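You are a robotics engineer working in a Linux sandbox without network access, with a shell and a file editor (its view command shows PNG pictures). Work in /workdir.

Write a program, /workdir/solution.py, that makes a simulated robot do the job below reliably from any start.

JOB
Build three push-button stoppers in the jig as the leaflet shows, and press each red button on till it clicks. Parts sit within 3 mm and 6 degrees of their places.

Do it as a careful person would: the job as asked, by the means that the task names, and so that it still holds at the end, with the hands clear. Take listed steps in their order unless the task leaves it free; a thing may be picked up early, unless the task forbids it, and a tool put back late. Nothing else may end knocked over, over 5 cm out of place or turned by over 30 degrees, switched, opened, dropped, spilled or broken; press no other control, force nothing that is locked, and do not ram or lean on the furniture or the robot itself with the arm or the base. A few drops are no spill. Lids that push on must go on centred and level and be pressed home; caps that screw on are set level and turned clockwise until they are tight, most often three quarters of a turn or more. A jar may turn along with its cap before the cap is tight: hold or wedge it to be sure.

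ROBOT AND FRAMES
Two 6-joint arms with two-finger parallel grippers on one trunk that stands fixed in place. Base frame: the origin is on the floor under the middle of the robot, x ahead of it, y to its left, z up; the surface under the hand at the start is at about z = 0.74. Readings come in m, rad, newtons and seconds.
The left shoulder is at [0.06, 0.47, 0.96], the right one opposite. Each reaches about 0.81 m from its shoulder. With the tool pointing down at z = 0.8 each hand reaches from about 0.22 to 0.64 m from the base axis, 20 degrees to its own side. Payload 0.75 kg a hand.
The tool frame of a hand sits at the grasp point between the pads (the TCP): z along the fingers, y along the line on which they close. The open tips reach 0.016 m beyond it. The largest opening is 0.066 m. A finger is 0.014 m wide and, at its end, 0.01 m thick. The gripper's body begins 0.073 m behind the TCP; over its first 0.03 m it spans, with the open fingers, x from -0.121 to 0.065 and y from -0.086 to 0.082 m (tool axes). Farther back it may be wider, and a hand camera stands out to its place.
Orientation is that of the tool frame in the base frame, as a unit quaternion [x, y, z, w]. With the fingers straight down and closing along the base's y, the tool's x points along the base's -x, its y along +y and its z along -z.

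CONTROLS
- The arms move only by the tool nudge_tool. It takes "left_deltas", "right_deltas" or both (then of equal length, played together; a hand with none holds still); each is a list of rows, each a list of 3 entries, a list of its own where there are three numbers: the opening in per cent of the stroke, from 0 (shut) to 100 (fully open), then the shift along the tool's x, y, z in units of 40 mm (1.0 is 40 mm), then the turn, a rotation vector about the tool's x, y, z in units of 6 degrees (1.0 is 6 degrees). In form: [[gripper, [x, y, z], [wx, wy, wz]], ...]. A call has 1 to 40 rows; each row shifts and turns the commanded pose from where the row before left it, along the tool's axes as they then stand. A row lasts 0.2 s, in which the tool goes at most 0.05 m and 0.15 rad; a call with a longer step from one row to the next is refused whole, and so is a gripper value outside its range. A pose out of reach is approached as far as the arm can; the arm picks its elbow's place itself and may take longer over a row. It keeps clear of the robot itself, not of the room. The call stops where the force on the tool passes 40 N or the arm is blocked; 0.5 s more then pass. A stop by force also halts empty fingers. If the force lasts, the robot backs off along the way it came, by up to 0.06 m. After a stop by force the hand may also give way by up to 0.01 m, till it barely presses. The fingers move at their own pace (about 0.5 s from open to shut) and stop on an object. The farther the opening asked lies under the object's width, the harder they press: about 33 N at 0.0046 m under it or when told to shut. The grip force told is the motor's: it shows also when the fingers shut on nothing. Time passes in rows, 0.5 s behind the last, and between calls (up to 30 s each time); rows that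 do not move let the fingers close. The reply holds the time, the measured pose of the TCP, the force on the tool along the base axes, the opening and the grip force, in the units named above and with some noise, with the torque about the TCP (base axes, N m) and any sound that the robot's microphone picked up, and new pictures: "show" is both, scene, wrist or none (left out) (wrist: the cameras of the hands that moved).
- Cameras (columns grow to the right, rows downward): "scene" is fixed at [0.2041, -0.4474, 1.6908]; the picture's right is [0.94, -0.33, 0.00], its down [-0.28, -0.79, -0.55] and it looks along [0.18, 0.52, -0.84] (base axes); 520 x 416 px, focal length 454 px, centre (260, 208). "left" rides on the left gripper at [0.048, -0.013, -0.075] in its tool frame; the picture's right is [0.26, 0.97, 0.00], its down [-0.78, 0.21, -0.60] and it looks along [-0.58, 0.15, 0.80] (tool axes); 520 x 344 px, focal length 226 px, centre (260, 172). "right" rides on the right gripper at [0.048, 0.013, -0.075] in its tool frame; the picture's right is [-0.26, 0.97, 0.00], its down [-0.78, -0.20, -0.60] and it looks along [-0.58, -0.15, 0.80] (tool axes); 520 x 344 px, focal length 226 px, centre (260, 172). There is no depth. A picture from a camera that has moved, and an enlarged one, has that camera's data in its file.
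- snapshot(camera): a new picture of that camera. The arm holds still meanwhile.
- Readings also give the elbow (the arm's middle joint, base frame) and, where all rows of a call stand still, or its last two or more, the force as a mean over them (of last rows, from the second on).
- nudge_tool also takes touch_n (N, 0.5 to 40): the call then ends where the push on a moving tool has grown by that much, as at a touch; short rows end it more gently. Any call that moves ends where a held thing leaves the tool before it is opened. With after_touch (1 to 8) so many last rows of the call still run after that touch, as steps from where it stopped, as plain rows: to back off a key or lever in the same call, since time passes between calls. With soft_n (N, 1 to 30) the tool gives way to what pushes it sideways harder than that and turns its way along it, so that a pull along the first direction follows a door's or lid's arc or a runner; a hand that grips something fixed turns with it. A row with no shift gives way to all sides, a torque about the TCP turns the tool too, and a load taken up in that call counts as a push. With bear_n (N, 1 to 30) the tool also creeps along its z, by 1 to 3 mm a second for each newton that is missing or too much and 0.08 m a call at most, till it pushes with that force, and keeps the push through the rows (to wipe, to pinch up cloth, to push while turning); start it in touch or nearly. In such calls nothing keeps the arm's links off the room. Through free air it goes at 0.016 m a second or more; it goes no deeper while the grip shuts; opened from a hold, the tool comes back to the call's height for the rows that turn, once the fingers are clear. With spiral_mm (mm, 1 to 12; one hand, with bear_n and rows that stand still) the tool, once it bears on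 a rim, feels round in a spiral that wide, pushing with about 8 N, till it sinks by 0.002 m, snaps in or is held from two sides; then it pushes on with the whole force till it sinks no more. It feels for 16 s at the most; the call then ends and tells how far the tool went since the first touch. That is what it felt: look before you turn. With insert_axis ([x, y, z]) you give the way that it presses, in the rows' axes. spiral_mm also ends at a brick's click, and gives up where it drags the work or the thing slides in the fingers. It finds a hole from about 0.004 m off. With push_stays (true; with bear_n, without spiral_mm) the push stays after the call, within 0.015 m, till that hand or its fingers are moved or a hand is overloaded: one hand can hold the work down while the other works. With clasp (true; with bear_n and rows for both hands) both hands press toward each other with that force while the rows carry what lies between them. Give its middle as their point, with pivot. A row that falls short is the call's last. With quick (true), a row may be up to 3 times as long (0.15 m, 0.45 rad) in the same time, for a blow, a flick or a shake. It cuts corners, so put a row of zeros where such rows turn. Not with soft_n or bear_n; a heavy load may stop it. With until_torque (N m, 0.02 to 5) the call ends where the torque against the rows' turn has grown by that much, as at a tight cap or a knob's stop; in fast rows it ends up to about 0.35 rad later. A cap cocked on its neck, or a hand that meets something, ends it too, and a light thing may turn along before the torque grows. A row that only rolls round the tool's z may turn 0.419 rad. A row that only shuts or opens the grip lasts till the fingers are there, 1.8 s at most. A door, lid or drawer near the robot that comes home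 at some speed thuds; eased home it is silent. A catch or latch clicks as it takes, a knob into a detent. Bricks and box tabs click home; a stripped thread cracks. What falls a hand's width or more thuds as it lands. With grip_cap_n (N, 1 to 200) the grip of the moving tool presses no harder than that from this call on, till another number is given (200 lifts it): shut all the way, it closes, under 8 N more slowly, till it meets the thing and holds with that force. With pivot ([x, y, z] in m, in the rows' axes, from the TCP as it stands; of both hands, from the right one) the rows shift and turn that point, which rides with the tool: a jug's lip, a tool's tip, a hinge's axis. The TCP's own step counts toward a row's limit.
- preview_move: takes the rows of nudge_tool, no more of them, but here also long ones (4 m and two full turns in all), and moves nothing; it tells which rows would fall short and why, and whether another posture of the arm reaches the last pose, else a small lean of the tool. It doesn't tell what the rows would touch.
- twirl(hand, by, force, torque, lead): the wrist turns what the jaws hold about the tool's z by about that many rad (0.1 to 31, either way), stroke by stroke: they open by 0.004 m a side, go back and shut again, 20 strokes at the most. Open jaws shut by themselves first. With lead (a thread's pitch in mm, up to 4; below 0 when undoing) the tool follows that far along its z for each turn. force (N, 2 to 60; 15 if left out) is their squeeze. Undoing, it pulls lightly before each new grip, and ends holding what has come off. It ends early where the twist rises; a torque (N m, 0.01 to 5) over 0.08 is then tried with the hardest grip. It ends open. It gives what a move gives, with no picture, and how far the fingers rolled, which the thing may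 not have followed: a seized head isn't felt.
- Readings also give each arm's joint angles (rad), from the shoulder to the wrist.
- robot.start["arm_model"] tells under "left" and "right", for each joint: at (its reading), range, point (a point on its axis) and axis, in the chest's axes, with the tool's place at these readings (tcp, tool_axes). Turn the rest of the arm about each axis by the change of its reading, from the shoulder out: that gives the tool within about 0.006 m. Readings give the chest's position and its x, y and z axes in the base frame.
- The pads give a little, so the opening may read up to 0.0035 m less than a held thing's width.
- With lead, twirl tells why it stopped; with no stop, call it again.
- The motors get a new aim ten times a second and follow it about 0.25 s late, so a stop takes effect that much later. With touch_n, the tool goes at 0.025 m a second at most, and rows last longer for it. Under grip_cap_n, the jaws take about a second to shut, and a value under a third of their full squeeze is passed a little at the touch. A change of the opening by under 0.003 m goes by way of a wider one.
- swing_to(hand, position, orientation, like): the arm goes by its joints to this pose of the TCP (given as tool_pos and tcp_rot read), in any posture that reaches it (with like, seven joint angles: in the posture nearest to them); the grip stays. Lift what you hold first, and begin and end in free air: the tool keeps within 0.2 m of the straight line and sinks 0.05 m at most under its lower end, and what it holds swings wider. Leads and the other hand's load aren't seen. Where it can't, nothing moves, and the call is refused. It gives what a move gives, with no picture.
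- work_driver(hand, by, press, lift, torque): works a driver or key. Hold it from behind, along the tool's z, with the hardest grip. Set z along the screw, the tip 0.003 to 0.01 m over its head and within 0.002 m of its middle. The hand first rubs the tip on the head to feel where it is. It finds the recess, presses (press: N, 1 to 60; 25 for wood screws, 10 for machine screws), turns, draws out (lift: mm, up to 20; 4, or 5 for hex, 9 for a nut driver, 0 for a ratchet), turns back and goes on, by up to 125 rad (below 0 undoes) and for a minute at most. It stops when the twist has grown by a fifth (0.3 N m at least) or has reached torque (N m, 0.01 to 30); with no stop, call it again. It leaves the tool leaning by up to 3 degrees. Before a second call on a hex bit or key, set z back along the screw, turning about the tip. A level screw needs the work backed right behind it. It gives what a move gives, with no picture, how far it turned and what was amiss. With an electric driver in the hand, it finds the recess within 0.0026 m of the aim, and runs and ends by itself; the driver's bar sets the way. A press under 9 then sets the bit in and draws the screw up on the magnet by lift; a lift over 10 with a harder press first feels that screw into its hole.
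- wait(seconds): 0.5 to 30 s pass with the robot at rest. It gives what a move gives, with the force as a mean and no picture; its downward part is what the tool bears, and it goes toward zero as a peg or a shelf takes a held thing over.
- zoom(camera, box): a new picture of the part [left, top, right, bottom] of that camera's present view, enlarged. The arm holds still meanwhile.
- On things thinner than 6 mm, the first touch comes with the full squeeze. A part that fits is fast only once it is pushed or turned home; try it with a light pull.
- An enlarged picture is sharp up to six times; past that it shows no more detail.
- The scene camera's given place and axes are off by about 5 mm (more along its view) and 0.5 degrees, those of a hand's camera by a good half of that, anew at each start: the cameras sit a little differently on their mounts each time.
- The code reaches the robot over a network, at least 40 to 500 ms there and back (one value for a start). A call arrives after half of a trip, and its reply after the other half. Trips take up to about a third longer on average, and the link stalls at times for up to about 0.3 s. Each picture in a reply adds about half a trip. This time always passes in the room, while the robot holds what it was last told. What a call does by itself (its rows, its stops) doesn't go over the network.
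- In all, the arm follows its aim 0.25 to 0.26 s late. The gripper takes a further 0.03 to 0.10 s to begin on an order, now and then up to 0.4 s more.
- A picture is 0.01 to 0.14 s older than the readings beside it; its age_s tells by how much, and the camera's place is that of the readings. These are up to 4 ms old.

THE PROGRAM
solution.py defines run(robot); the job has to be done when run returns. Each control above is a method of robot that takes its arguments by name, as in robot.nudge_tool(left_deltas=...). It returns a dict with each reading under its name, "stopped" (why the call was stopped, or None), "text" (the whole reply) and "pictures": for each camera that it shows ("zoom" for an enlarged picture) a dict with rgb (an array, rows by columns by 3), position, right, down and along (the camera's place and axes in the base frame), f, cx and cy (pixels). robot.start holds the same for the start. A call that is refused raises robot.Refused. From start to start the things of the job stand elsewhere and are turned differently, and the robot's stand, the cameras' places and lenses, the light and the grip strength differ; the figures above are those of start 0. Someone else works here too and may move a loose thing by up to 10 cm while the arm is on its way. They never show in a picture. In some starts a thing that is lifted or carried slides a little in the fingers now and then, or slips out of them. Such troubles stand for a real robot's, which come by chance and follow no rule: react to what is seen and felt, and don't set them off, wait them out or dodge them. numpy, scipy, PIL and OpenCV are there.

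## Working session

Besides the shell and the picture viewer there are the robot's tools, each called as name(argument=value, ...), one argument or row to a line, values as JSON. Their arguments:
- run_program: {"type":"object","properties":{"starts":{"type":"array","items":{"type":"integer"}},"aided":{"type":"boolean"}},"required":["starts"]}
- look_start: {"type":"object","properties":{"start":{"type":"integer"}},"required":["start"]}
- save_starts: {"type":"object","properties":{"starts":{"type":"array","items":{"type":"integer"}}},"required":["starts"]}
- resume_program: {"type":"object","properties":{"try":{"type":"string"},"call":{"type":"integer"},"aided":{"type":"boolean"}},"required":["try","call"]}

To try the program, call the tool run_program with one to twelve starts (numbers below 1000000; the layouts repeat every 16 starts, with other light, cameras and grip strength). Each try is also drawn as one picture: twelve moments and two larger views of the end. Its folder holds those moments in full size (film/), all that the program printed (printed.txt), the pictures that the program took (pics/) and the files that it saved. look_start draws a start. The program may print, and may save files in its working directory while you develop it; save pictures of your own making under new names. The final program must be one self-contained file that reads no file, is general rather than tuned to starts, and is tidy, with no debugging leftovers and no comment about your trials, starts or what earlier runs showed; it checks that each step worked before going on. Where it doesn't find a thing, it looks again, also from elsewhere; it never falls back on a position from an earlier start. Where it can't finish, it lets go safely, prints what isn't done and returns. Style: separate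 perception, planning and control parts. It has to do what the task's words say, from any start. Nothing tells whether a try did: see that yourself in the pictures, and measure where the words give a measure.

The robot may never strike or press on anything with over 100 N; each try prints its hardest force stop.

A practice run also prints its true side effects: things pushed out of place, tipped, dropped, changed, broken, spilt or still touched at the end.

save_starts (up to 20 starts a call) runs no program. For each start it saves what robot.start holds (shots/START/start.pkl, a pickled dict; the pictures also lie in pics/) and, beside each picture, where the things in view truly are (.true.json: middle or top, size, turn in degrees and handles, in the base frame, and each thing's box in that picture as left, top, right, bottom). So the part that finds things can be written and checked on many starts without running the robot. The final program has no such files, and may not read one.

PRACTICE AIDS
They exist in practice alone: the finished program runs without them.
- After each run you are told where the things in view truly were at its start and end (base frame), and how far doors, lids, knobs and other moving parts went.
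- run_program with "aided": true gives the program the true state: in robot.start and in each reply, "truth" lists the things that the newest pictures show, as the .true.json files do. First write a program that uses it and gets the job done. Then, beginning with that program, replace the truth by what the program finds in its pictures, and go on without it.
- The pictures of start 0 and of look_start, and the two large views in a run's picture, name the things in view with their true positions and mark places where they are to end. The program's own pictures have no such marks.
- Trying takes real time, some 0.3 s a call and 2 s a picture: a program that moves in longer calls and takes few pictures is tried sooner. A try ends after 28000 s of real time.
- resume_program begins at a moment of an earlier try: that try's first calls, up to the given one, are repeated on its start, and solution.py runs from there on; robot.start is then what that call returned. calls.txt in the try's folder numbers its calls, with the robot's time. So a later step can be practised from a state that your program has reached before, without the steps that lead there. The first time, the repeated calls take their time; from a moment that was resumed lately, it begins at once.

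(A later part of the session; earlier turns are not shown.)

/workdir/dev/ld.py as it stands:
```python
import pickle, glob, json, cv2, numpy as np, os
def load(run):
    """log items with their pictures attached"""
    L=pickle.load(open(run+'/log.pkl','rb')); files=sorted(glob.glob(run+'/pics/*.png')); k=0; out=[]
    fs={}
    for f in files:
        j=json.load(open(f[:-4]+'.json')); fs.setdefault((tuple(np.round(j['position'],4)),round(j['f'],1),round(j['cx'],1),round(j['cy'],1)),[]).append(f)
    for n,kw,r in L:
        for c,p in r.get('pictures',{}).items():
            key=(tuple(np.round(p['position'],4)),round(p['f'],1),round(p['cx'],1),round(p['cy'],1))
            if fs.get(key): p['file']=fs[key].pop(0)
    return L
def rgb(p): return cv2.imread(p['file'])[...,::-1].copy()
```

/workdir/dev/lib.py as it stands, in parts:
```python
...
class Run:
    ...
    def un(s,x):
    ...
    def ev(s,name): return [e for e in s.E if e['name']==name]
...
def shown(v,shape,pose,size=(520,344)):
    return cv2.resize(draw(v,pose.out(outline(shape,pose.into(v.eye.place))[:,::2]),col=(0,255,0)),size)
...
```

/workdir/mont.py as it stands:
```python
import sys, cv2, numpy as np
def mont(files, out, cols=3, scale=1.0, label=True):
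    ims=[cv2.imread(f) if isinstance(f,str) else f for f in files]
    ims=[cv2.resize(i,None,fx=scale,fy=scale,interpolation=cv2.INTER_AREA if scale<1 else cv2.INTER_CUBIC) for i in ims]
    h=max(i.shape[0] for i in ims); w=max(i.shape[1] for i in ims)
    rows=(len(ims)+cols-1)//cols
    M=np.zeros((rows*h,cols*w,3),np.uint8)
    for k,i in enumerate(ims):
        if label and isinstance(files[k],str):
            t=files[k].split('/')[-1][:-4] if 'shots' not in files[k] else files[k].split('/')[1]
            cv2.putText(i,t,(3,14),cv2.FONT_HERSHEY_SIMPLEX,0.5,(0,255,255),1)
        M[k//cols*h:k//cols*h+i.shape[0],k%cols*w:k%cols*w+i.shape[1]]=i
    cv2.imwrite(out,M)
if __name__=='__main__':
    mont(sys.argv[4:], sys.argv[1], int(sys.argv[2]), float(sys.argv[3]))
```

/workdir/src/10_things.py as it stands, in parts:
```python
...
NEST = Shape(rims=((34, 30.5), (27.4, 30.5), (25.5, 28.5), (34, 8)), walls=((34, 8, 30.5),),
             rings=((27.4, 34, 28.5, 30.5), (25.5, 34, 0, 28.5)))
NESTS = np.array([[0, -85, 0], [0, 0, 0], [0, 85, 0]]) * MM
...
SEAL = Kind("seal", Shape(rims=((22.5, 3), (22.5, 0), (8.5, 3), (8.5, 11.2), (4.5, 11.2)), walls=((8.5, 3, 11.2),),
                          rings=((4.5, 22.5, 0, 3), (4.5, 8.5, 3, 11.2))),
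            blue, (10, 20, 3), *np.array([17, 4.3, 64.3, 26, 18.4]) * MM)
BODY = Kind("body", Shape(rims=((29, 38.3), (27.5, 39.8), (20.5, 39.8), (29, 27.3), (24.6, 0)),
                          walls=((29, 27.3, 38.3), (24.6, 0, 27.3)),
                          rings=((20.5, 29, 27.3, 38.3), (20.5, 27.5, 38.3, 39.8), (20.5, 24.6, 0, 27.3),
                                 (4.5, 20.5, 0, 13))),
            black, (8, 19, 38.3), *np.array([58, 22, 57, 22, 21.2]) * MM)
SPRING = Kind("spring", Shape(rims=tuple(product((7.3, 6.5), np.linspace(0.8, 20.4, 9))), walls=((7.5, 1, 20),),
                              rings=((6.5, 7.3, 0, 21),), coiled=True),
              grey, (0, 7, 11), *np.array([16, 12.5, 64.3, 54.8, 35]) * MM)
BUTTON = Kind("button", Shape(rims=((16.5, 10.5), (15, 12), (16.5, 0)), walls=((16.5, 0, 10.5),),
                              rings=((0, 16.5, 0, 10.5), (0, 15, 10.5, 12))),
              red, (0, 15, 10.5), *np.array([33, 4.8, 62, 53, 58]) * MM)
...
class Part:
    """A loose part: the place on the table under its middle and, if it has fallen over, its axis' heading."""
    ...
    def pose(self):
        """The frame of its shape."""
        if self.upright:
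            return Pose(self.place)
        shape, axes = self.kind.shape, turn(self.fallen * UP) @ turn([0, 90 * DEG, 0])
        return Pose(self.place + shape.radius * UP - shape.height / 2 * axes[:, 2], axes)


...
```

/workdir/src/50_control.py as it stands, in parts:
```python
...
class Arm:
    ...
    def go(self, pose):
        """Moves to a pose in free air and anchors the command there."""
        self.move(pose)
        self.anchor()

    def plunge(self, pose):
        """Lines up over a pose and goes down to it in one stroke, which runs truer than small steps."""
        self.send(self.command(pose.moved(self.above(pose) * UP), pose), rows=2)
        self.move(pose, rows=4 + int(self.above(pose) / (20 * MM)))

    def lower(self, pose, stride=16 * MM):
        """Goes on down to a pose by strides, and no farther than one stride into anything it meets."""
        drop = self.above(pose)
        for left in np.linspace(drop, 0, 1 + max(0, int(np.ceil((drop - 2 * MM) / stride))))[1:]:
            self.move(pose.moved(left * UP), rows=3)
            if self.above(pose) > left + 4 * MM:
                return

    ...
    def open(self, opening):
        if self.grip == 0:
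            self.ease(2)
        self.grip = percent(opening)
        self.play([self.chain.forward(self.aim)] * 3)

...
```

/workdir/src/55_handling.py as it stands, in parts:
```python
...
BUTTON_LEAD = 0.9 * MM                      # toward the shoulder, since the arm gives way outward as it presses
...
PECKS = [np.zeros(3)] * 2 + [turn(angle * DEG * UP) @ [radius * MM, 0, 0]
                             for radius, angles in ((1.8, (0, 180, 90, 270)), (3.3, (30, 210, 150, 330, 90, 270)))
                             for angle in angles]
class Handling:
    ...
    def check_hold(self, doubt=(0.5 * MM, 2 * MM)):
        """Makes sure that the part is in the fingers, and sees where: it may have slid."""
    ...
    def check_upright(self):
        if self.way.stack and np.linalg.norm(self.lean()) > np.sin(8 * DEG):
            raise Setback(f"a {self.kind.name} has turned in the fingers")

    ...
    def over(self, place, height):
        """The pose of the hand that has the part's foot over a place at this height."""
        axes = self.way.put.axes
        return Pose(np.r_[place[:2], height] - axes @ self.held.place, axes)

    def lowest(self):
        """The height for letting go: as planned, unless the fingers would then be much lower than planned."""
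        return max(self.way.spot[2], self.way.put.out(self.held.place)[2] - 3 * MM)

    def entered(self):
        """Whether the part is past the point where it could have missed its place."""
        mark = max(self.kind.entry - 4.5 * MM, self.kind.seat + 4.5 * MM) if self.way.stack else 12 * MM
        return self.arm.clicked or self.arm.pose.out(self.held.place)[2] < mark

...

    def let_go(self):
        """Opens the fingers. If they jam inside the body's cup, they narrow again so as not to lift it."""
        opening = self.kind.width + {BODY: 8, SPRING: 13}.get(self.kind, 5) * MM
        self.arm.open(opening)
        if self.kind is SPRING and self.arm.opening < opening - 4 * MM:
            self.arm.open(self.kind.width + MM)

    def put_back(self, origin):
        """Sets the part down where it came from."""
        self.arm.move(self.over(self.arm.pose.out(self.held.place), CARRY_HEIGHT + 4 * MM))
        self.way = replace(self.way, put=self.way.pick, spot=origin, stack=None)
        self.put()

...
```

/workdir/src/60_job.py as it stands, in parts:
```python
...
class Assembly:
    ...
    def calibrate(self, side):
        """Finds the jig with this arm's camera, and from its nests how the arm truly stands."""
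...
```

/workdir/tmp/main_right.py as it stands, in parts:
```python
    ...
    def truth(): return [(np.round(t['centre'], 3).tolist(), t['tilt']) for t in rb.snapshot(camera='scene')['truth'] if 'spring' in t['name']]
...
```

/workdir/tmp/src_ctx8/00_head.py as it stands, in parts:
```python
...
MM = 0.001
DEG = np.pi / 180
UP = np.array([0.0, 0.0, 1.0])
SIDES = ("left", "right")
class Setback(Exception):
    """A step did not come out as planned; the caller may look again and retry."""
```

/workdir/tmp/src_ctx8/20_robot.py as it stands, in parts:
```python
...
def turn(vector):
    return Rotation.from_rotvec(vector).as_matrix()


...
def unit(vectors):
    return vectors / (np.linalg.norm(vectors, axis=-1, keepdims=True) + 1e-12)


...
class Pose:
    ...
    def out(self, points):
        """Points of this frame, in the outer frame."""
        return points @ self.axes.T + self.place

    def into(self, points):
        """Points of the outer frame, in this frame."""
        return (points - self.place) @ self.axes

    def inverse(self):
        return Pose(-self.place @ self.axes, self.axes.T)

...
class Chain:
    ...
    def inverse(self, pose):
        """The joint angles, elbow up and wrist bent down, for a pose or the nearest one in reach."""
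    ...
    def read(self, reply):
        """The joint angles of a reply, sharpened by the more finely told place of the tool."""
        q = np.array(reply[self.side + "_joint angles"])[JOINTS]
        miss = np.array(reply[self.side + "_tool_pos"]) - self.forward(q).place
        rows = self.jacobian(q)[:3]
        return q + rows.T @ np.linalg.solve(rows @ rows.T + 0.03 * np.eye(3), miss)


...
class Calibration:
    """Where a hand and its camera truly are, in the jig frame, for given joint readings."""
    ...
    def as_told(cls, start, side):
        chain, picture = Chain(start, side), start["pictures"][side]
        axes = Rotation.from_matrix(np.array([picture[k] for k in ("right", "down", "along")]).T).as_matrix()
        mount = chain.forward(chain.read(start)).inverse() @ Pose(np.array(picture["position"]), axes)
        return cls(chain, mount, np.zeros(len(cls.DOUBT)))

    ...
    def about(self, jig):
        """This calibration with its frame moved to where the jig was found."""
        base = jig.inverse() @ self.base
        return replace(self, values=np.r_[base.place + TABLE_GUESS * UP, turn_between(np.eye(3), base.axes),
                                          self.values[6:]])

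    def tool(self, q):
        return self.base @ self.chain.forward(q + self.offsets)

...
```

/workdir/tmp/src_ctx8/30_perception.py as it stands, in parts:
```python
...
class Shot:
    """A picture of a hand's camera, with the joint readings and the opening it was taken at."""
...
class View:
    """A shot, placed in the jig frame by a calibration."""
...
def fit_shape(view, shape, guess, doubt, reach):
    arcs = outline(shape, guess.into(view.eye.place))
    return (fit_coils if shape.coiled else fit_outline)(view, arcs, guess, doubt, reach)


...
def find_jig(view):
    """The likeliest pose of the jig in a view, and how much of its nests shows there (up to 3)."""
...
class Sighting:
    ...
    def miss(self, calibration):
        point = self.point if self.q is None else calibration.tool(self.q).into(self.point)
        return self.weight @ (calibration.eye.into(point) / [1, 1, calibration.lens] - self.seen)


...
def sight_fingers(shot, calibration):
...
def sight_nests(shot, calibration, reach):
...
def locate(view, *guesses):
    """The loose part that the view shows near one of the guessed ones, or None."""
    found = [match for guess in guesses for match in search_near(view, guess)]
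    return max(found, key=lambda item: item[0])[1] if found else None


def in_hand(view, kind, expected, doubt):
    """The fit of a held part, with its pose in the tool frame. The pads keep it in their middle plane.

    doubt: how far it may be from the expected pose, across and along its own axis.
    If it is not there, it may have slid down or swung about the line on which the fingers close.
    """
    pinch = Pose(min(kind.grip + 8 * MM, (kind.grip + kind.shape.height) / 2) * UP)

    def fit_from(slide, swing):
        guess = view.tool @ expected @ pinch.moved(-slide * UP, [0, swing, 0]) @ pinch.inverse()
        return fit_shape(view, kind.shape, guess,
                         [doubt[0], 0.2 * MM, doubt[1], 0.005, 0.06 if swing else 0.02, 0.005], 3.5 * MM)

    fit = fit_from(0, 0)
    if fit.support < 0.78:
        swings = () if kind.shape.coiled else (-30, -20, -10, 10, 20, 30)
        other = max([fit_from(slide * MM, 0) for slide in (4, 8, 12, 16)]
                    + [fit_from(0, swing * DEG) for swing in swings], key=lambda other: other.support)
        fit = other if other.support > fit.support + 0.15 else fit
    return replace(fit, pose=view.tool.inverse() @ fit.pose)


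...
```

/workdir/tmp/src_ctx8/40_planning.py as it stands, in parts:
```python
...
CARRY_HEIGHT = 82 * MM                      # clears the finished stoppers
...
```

```bash
cd /workdir && cat > dev/unlogged.py <<'E'
"""rebuild shots and a calibration from the pictures of a run without a log"""
exec(open('dev/lib.py').read())
def unlogged(run,n):
    st=pickle.load(open('shots/%d/start.pkl'%n,'rb')); told={s:Calibration.as_told(st,s) for s in SIDES}
    C=[l.split() for l in open(run+'/calls.txt') if l[0].isdigit()]; P=[(int(c[0]),c[3]) for c in C if c[3] in('zoom','snapshot')]
    F=dict(zip([p[0] for p in P],sorted(glob.glob(run+'/pics/*.png'))[-len(P):]))
    def shot(c,side,opening=.066):
        p=json.load(open(F[c][:-3]+'json')); p['rgb']=cv2.imread(F[c])[...,::-1].copy()
        eye=Pose(np.array(p['position']),Rotation.from_matrix(np.array([p[k] for k in("right","down","along")]).T).as_matrix())
        return Shot(p,told[side].chain.inverse(eye@told[side].mount.inverse()),opening)
    return told,P,F,shot
E
cat > tmp/u1.py <<'E'
exec(open('dev/unlogged.py').read())
told,P,F,shot=unlogged('runs/040_start104',104); print(P[:14]); side='left'
G=sight_fingers(shot(P[0][0],side),told[side]); print('fingers',len(G)); c=calibrate(told[side],G); sh=shot(P[1][0],side)
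sc,jig=find_jig(View(sh,c)); c=c.about(jig); S=G+sight_nests(sh,c,.008); c=calibrate(c,S)
shots_=[]
for p in P[2:]:
    if 'left' not in F[p[0]]: break
    shots_.append(shot(p[0],side)); S+=sight_nests(shots_[-1],c,.014); c=calibrate(c,S)
S=G+sum((sight_nests(s,c,.003) for s in shots_),[]); c=calibrate(c,S); print(len(shots_),np.array([np.linalg.norm(s.miss(c)) for s in S]).round(1),(c.values/c.DOUBT).round(1))
v=View(shot(338,side),c); part=locate(v,Part(BODY,np.array([.195,-.008,0]))); print('located',part.place*1e3)
ims=[shown(v,BODY.shape,part.pose)]
v=View(shot(343,side,.0557),c); t=v.tool; mid=t.into(part.pose.out(BODY.shape.height/2*UP)); ax=unit(UP@t.axes*[1,0,1]); print('mid',mid*1e3,'tilt',np.degrees(np.arccos(-t.axes[2,2])))
held=Pose(mid*[1,0,1]-BODY.shape.height/2*ax,turn([0,np.arctan2(*ax[::2]),0]))
for cc,d in((343,(MM,.7*MM)),(347,(.5*MM,2*MM)),(350,(.5*MM,2*MM))):
    v=View(shot(cc,side,.0557),c); f=in_hand(v,BODY,held,d); print(cc,'sup %.2f'%f.support,held.into(f.pose.place)*1e3,'foot',(v.tool@f.pose).place*1e3,(v.tool@f.pose).axes[:2,2]/DEG)
    if f.support>.45: held=f.pose
    ims.append(shown(v,BODY.shape,v.tool@f.pose))
for cc in(357,360):
    v=View(shot(cc,side),c); f=fit_shape(v,NEST,Pose(NESTS[0]),[.005]*3+[.005]*3,.008); print(cc,'nest seen at',f.pose.place*1e3,f.support); ims.append(shown(v,NEST,Pose(NESTS[0])))
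cv2.imwrite('tmp/a.png',np.vstack([np.hstack(ims[:3]),np.hstack(ims[3:])]))
E
python3 tmp/u1.py
```

```text
[(6, 'zoom'), (7, 'snapshot'), (9, 'snapshot'), (12, 'snapshot'), (15, 'snapshot'), (18, 'snapshot'), (21, 'snapshot'), (24, 'snapshot'), (28, 'zoom'), (29, 'snapshot'), (31, 'snapshot'), (34, 'snapshot'), (37, 'snapshot'), (40, 'snapshot')]
fingers 1
6 [3.1 1.  0.6 0.3 2.2 0.6 0.6 0.9 1.  0.5 0.9 1.  0.4 0.3 0.6 0.3] [-1.3 -0.1  0.1  0.8 -0.   0.   0.5  1.   0.3  0.1  0.3  0.9  0.8  0.6 -0.4 -0.4 -0.5  0.1]
located [194.84  -7.24  -1.48]
mid [11.95 -0.96 20.48] tilt 28.697525100798927
343 sup 0.23 [0.94 0.06 2.45] foot [196.22  -7.05   0.97] [-0.72  0.7 ]
347 sup 0.42 [0.9  0.13 2.96] foot [  0.12 -84.12  88.09] [-0.32  0.71]
350 sup 0.33 [0.93 0.04 2.69] foot [  1.49 -87.46  53.07] [-0.55  0.7 ]
357 nest seen at [ -0.15 -84.9   -0.23] 0.9108910891089109
360 nest seen at [  0.28 -85.    -0.56] 0.9727272727272728
```

View /workdir/tmp/a.png

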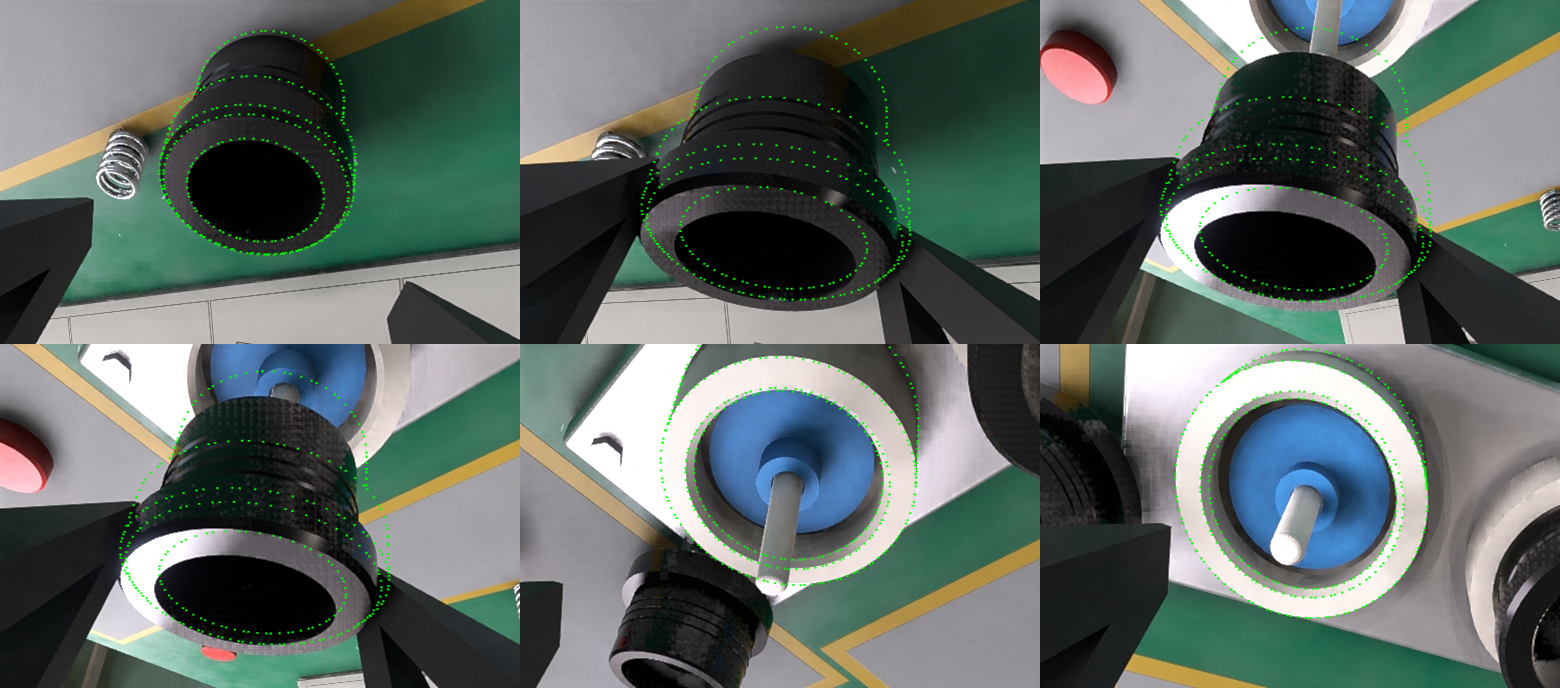

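```bash
cd /workdir; cat > tmp/r16.py <<'E'
exec(open('dev/lib.py').read())
D={};low=[]
for run in sorted(sum((glob.glob('runs/'+a+'_*') for a in sys.argv[1:]),[])):
    R=Run(run); R.truth(150,SPRING)
    for f in R.ev('in_hand'):
        k=R.un(f['args'][1]); o=R.un(f['out']); D.setdefault(k.name,[]).append(o.support)
        if o.support<.6:
            cal=replace(R.cal[f['args'][0][2]],values=f['args'][0][3]); p=cal.tool(f['args'][0][1][2])@o.pose
            T=min(R.truth(f['call']-1,k),key=lambda t:np.linalg.norm(t[0]-p.place),default=None)
            low.append((run[5:],f['call'],k.name,round(o.support,2),T and ((p.place-T[0])*1e3).round().tolist(),T and T[1]))
for k,v in D.items(): print(k,len(v),np.percentile(v,[0,1,5,20,50]).round(2))
for l in low: print(*l)
E
python3 tmp/r16.py 030 035 037 038
```

```text
valve 288 [0.56 0.62 0.68 0.76 0.84]
seal 357 [0.55 0.76 0.86 0.89 0.94]
body 288 [0.24 0.29 0.74 0.83 0.87]
spring 355 [0.55 0.62 0.7  0.84 0.98]
button 279 [0.72 0.81 0.84 0.9  0.97]
030_start46 124 valve 0.58 [-0.0, 1.0, 1.0] 0
030_start50 170 valve 0.58 [-0.0, -0.0, 1.0] 0
035_start12 497 spring 0.55 [0.0, -1.0, -0.0] 171
035_start18 527 spring 0.57 [1.0, -1.0, 2.0] 170
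037_start70 222 body 0.54 [-0.0, -0.0, -0.0] 0
037_start71 154 valve 0.56 [1.0, -0.0, 0.0] 0
037_start73 305 seal 0.55 [-11.0, 6.0, 5.0] 10
037_start73 498 body 0.5 [-4.0, 6.0, -0.0] 0
037_start73 502 body 0.52 [-2.0, 0.0, -0.0] 0
037_start73 505 body 0.55 [-3.0, 1.0, -1.0] 0
037_start75 218 body 0.25 [-3.0, -1.0, -4.0] 0
037_start75 222 body 0.25 [1.0, -1.0, -1.0] 1
037_start75 225 body 0.36 [-5.0, -5.0, -4.0] 0
038_start73 315 body 0.29 [-1.0, 1.0, -5.0] 0
038_start73 319 body 0.24 [-1.0, 1.0, -5.0] 0
038_start73 322 body 0.3 [-1.0, 1.0, -5.0] 0
038_start87 396 spring 0.56 [2.0, 1.0, -1.0] 0
```

```bash
cd /workdir && cat > tmp/r17.py <<'E'
exec(open('dev/lib.py').read())
D={}
for run in sorted(sum((glob.glob('runs/'+a+'_*') for a in sys.argv[1:]),[])):
    R=Run(run); R.truth(150,SPRING)
    for e in R.ev('grasp'):
        fs=[f for f in R.ev('in_hand') if e['call']<=f['call']<=e['end']]
        if not fs: continue
        f=fs[0]; k=R.un(f['args'][1]); side=f['args'][0][2]; cal=replace(R.cal[side],values=f['args'][0][3]); z=f['call']-1
        a,b=(cal.tool(cal.chain.read(R.L[c][2])) for c in (z-2,z-1)); pp=R.un(e['args'][2]); goal=R.un(e['args'][1])
        T=min(R.truth(z,k),key=lambda t:np.linalg.norm(t[0]-pp.place),default=None)
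        d=(b.place-a.place)*1e3; D.setdefault(k.name,[]).append(np.linalg.norm(d))
        sup=R.un(f['out']).support
        if np.linalg.norm(d)>4 or sup<.5: print(run[5:],z,side[0],k.name,'sup %.2f'%sup,'moved in shut',d.round(1),'off goal before',((a.place-goal.place)*1e3).round(1),'part true-located',T and ((T[0]-pp.place)*1e3).round(),'reach %.2f'%np.linalg.norm((a.place-cal.shoulder)[:2]))
for k,v in D.items(): print(k,len(v),np.percentile(v,[50,80,95,100]).round(1))
E
python3 tmp/r17.py 030 035 037 038
```

```text
Traceback (most recent call last):
  File "/workdir/tmp/r17.py", line 10, in <module>
    T=min(R.truth(z,k),key=lambda t:np.linalg.norm(t[0]-pp.place),default=None)
  File "/workdir/tmp/r17.py", line 10, in <lambda>
    T=min(R.truth(z,k),key=lambda t:np.linalg.norm(t[0]-pp.place),default=None)
                                                        ^^^^^^^^
AttributeError: 'numpy.ndarray' object has no attribute 'place'. Did you mean: 'trace'?
```

```bash
cd /workdir && sed -i "s/pp=R.un(e\['args'\]\[2\]);/pp=R.un(e['args'][2]); pp=pp if isinstance(pp,Pose) else Pose(pp);/" tmp/r17.py && python3 tmp/r17.py 030 035 037 038
```

```text
037_start70 125 r valve sup 0.92 moved in shut [-0.  -1.7 -4.5] off goal before [-0.   0.8  1.8] part true-located [-0. -0.  0.] reach 0.68
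037_start75 217 r body sup 0.25 moved in shut [ 2.2 -0.1  4.2] off goal before [-0.2 -0.1 -1.2] part true-located [3. 0. 3.] reach 0.57
038_start73 314 l body sup 0.29 moved in shut [ 1.3 -0.2  4.8] off goal before [ 0.4 -0.6  0.4] part true-located [ 2. -1.  5.] reach 0.62
038_start78 476 l button sup 0.93 moved in shut [-1.   1.3 -3.9] off goal before [-0.1  1.1  1.1] part true-located [-0.  1.  0.] reach 0.64
038_start85 209 l seal sup 0.95 moved in shut [ 2.6 -0.8  3.7] off goal before [-0.5  0.9 -2.3] part true-located [ 2.  2. -0.] reach 0.65
valve 96 [0.6 1.1 1.8 4.8]
seal 107 [0.6 1.  1.7 4.6]
body 96 [0.7 1.1 1.6 5. ]
spring 127 [0.7 1.2 2.  3.4]
button 93 [0.7 1.1 1.7 4.2]
```

```bash
cd /workdir && python3 - <<'E'
p='src/30_perception.py'; s=open(p).read()
s=s.replace("for slide in (4, 8, 12, 16)]","for slide in (-8, -4, 4, 8, 12, 16)]")
s=s.replace("If it is not there, it may have slid down or swung about the line on which the fingers close.","If it is not there, it may sit higher or lower, or have swung about the line on which the fingers close.")
open(p,'w').write(s)
p='src/55_handling.py'; s=open(p).read()
old=s[s.index("    def entered(self):"):s.index("    def let_go(self):")]
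new='''    def foot(self):
        return self.arm.pose.out(self.held.place)

    def entered(self):
        """Whether the part is past the point where it could have missed its place."""
        mark = max(self.kind.entry - 4.5 * MM, self.kind.seat + 4.5 * MM) if self.way.stack else 12 * MM
        return self.arm.clicked or self.foot()[2] < mark

    def descend(self, place):
        """Lowers the part. Tells whether it may be let go: a seal or a body must be well down the stem."""
        if not self.arm.clicked:
            self.arm.lower(self.over(place, self.lowest()))
        return self.kind not in (SEAL, BODY) or self.foot()[2] < self.kind.entry - 13 * MM

    def enter(self):
        """Brings the part down until it goes in, trying around its place."""
        arm, stack = self.arm, self.way.stack
        depth = self.kind.entry - 9 * MM if stack else 0
        lead = BUTTON_LEAD * unit(arm.calibration.shoulder - self.way.spot) * (self.kind is BUTTON)
        for peck in PECKS:
            place = (stack.place if stack else self.way.spot) + lead + peck
            arm.go(self.over(place, CARRY_HEIGHT + 4 * MM))
            self.check_hold()
            self.check_upright()
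            lean = self.lean()
            arm.plunge(self.over(place, max(depth, self.lowest())))
            self.check_hold()
            tipped = self.lean() - lean
            if stack and self.kind in (SEAL, BUTTON) and np.linalg.norm(tipped) > np.sin(5 * DEG):
                stack.place = stack.place - MM * unit(tipped)       # the stem tips a part away from itself
            if self.entered():
                self.check_upright()
                if self.descend(place):
                    return
        raise Setback(f"a {self.kind.name} does not go into its place")

    def put(self):
        if not (self.entered() and self.descend(self.way.spot)):
            self.enter()
        self.let_go()

'''
s=s.replace(old,new)
s=s.replace("self.over(self.arm.pose.out(self.held.place), CARRY_HEIGHT + 4 * MM)","self.over(self.foot(), CARRY_HEIGHT + 4 * MM)")
open(p,'w').write(s)
E
python3 tmp/u1.py | sed -n 6,8p; cat > tmp/r18.py <<'E'
exec(open('dev/lib.py').read())
n=0
for run in sorted(sum((glob.glob('runs/'+a+'_*') for a in sys.argv[1:]),[])):
    R=Run(run); R.truth(150,SPRING)
    for f in R.ev('in_hand'):
        o=R.un(f['out'])
        if o.support<.8:
            a=R.un(f['args']); new=in_hand(*a); n+=1
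            if np.linalg.norm(new.pose.place-o.pose.place)>.0003:
                k=a[1]; p=a[0].tool@o.pose; q=a[0].tool@new.pose
                T=min(R.truth(f['call']-1,k),key=lambda t:np.linalg.norm(t[0]-p.place),default=None)
                print(run[5:],f['call'],k.name,'%.2f -> %.2f'%(o.support,new.support),T and ((p.place-T[0])*1e3).round(),T and ((q.place-T[0])*1e3).round())
print(n)
E
python3 tmp/r18.py 030 035 037 038
```

```text
343 sup 0.45 [ 2.14 -0.86  5.64] foot [196.55  -8.53   4.16] [-1.66  0.85]
347 sup 0.54 [1.64 0.12 2.39] foot [  0.91 -87.01  93.18] [-1.37  2.01]
350 sup 0.50 [ 0.07 -0.02 -0.13] foot [  2.34 -90.32  58.31] [-1.5   2.28]
030_start47 298 spring 0.75 -> 0.96 [1. 1. 0.] [0. 0. 3.]
030_start50 170 valve 0.58 -> 0.86 [-0. -0.  1.] [-0. -1.  4.]
030_start51 315 spring 0.64 -> 0.82 [ 2. -2. -2.] [ 2. -2. -1.]
035_start12 515 spring 0.76 -> 0.97 [ 1.  2. -2.] [ 1.  1. -1.]
035_start21 261 valve 0.69 -> 0.85 [ 1. -1.  2.] [ 0. -1.  6.]
035_start3 421 spring 0.69 -> 0.87 [ 8. -9. 11.] [ 7. -8. 13.]
035_start8 203 valve 0.79 -> 0.86 [ 1. -1.  0.] [ 0. -1.  5.]
037_start70 322 spring 0.78 -> 0.93 [-1.  0.  2.] [-1.  0.  5.]
037_start71 400 spring 0.68 -> 0.87 [-0. -0.  3.] [-1. -1.  6.]
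037_start72 92 valve 0.72 -> 0.88 [ 0. -0.  1.] [-0.  0.  4.]
037_start73 529 spring 0.70 -> 0.95 [ 1.  1. -2.] [1. 1. 3.]
037_start75 218 body 0.25 -> 0.58 [-3. -1. -4.] [-2. -1.  2.]
037_start75 222 body 0.25 -> 0.54 [ 1. -1. -1.] [-1. -2.  4.]
037_start75 225 body 0.36 -> 0.58 [-5. -5. -4.] [-2. -1.  2.]
038_start73 315 body 0.29 -> 0.90 [-1.  1. -5.] [-0.  1.  0.]
038_start73 319 body 0.24 -> 0.93 [-1.  1. -5.] [ 0. -0.  1.]
038_start73 322 body 0.30 -> 0.89 [-1.  1. -5.] [-0.  0.  0.]
038_start73 346 spring 0.70 -> 0.87 [ 2.  1. -2.] [2. 1. 1.]
038_start78 405 spring 0.71 -> 0.91 [ 1. -1.  0.] [ 1. -1.  1.]
038_start81 101 valve 0.74 -> 0.92 [-0.  0.  1.] [-1.  0.  4.]
038_start81 465 spring 0.76 -> 0.96 [ 0.  0. -1.] [-0.  0.  2.]
038_start83 334 spring 0.66 -> 0.86 [ 2. -2. -2.] [ 2. -1. -0.]
038_start87 372 spring 0.78 -> 0.94 [0. 1. 0.] [0. 1. 1.]
038_start87 375 spring 0.60 -> 0.79 [ 0.  1. -3.] [-0.  0.  2.]
038_start87 393 spring 0.77 -> 0.94 [ 2.  1. -1.] [ 2.  1. -1.]
178
```

```bash
cd /workdir && ls && cat build.sh && wc -l src/*.py && diff -r src tmp/src_ctx8 | head -5; diff <(cat src/[0-9]*.py) tmp/final_039.py
```

```text
__pycache__
build.sh
dev
mont.py
pics
runs
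shots
solution.py
src
start0
tmp
#!/bin/bash
# ./build.sh final | ./build.sh [extra files]  (development build with logging)
cd /workdir
if [ "$1" = final ]; then cat src/[0-9]*.py > solution.py; else
{ cat src/[0-9]*.py "$@"; echo; echo "_SPIED_F='locate in_hand in_stack find_jig calibrate find_parts'.split(); _SPIED_M=[('Arm',n) for n in 'plunge lower move come_clear'.split()]+[('Assembly',n) for n in 'advance survey look_closely study_nests'.split()]+[('Handling',n) for n in 'carry_out pick grasp enter put put_back reseat settle inspect press'.split()]"; cat dev/shim.py; } > solution.py; fi
python3 -m py_compile solution.py && wc -l solution.py
   25 src/00_head.py
  129 src/10_things.py
  186 src/20_robot.py
  459 src/30_perception.py
  219 src/40_planning.py
  168 src/50_control.py
  211 src/55_handling.py
  176 src/60_job.py
 1573 total
diff -r src/10_things.py tmp/src_ctx8/10_things.py
86c86
<               grey, (0, 7, 11), *np.array([16, 12.5, 64.3, 54.8, 35]) * MM)
---
>               grey, (0, 7, 11), *np.array([16, 12, 64.3, 53.5, 35]) * MM)
761c761
<     If it is not there, it may sit higher or lower, or have swung about the line on which the fingers close.
---
>     If it is not there, it may have slid down or swung about the line on which the fingers close.
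773c773
<         other = max([fit_from(slide * MM, 0) for slide in (-8, -4, 4, 8, 12, 16)]
---
>         other = max([fit_from(slide * MM, 0) for slide in (4, 8, 12, 16)]
1292,1294d1291
<     def foot(self):
<         return self.arm.pose.out(self.held.place)
< 
1298,1304c1295
<         return self.arm.clicked or self.foot()[2] < mark
< 
<     def descend(self, place):
<         """Lowers the part. Tells whether it may be let go: a seal or a body must be well down the stem."""
<         if not self.arm.clicked:
<             self.arm.lower(self.over(place, self.lowest()))
<         return self.kind not in (SEAL, BODY) or self.foot()[2] < self.kind.entry - 13 * MM
---
>         return self.arm.clicked or self.arm.pose.out(self.held.place)[2] < mark
1307c1298
<         """Brings the part down until it goes in, trying around its place."""
---
>         """Brings the part down until it goes in, trying around its place. Tells where it went in."""
1324,1325c1315
<                 if self.descend(place):
<                     return
---
>                 return place
1329,1330c1319,1321
<         if not (self.entered() and self.descend(self.way.spot)):
<             self.enter()
---
>         place = self.way.spot if self.entered() else self.enter()
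>         if not self.arm.clicked:
>             self.arm.lower(self.over(place, self.lowest()))
1342c1333
<         self.arm.move(self.over(self.foot(), CARRY_HEIGHT + 4 * MM))
---
>         self.arm.move(self.over(self.arm.pose.out(self.held.place), CARRY_HEIGHT + 4 * MM))
```

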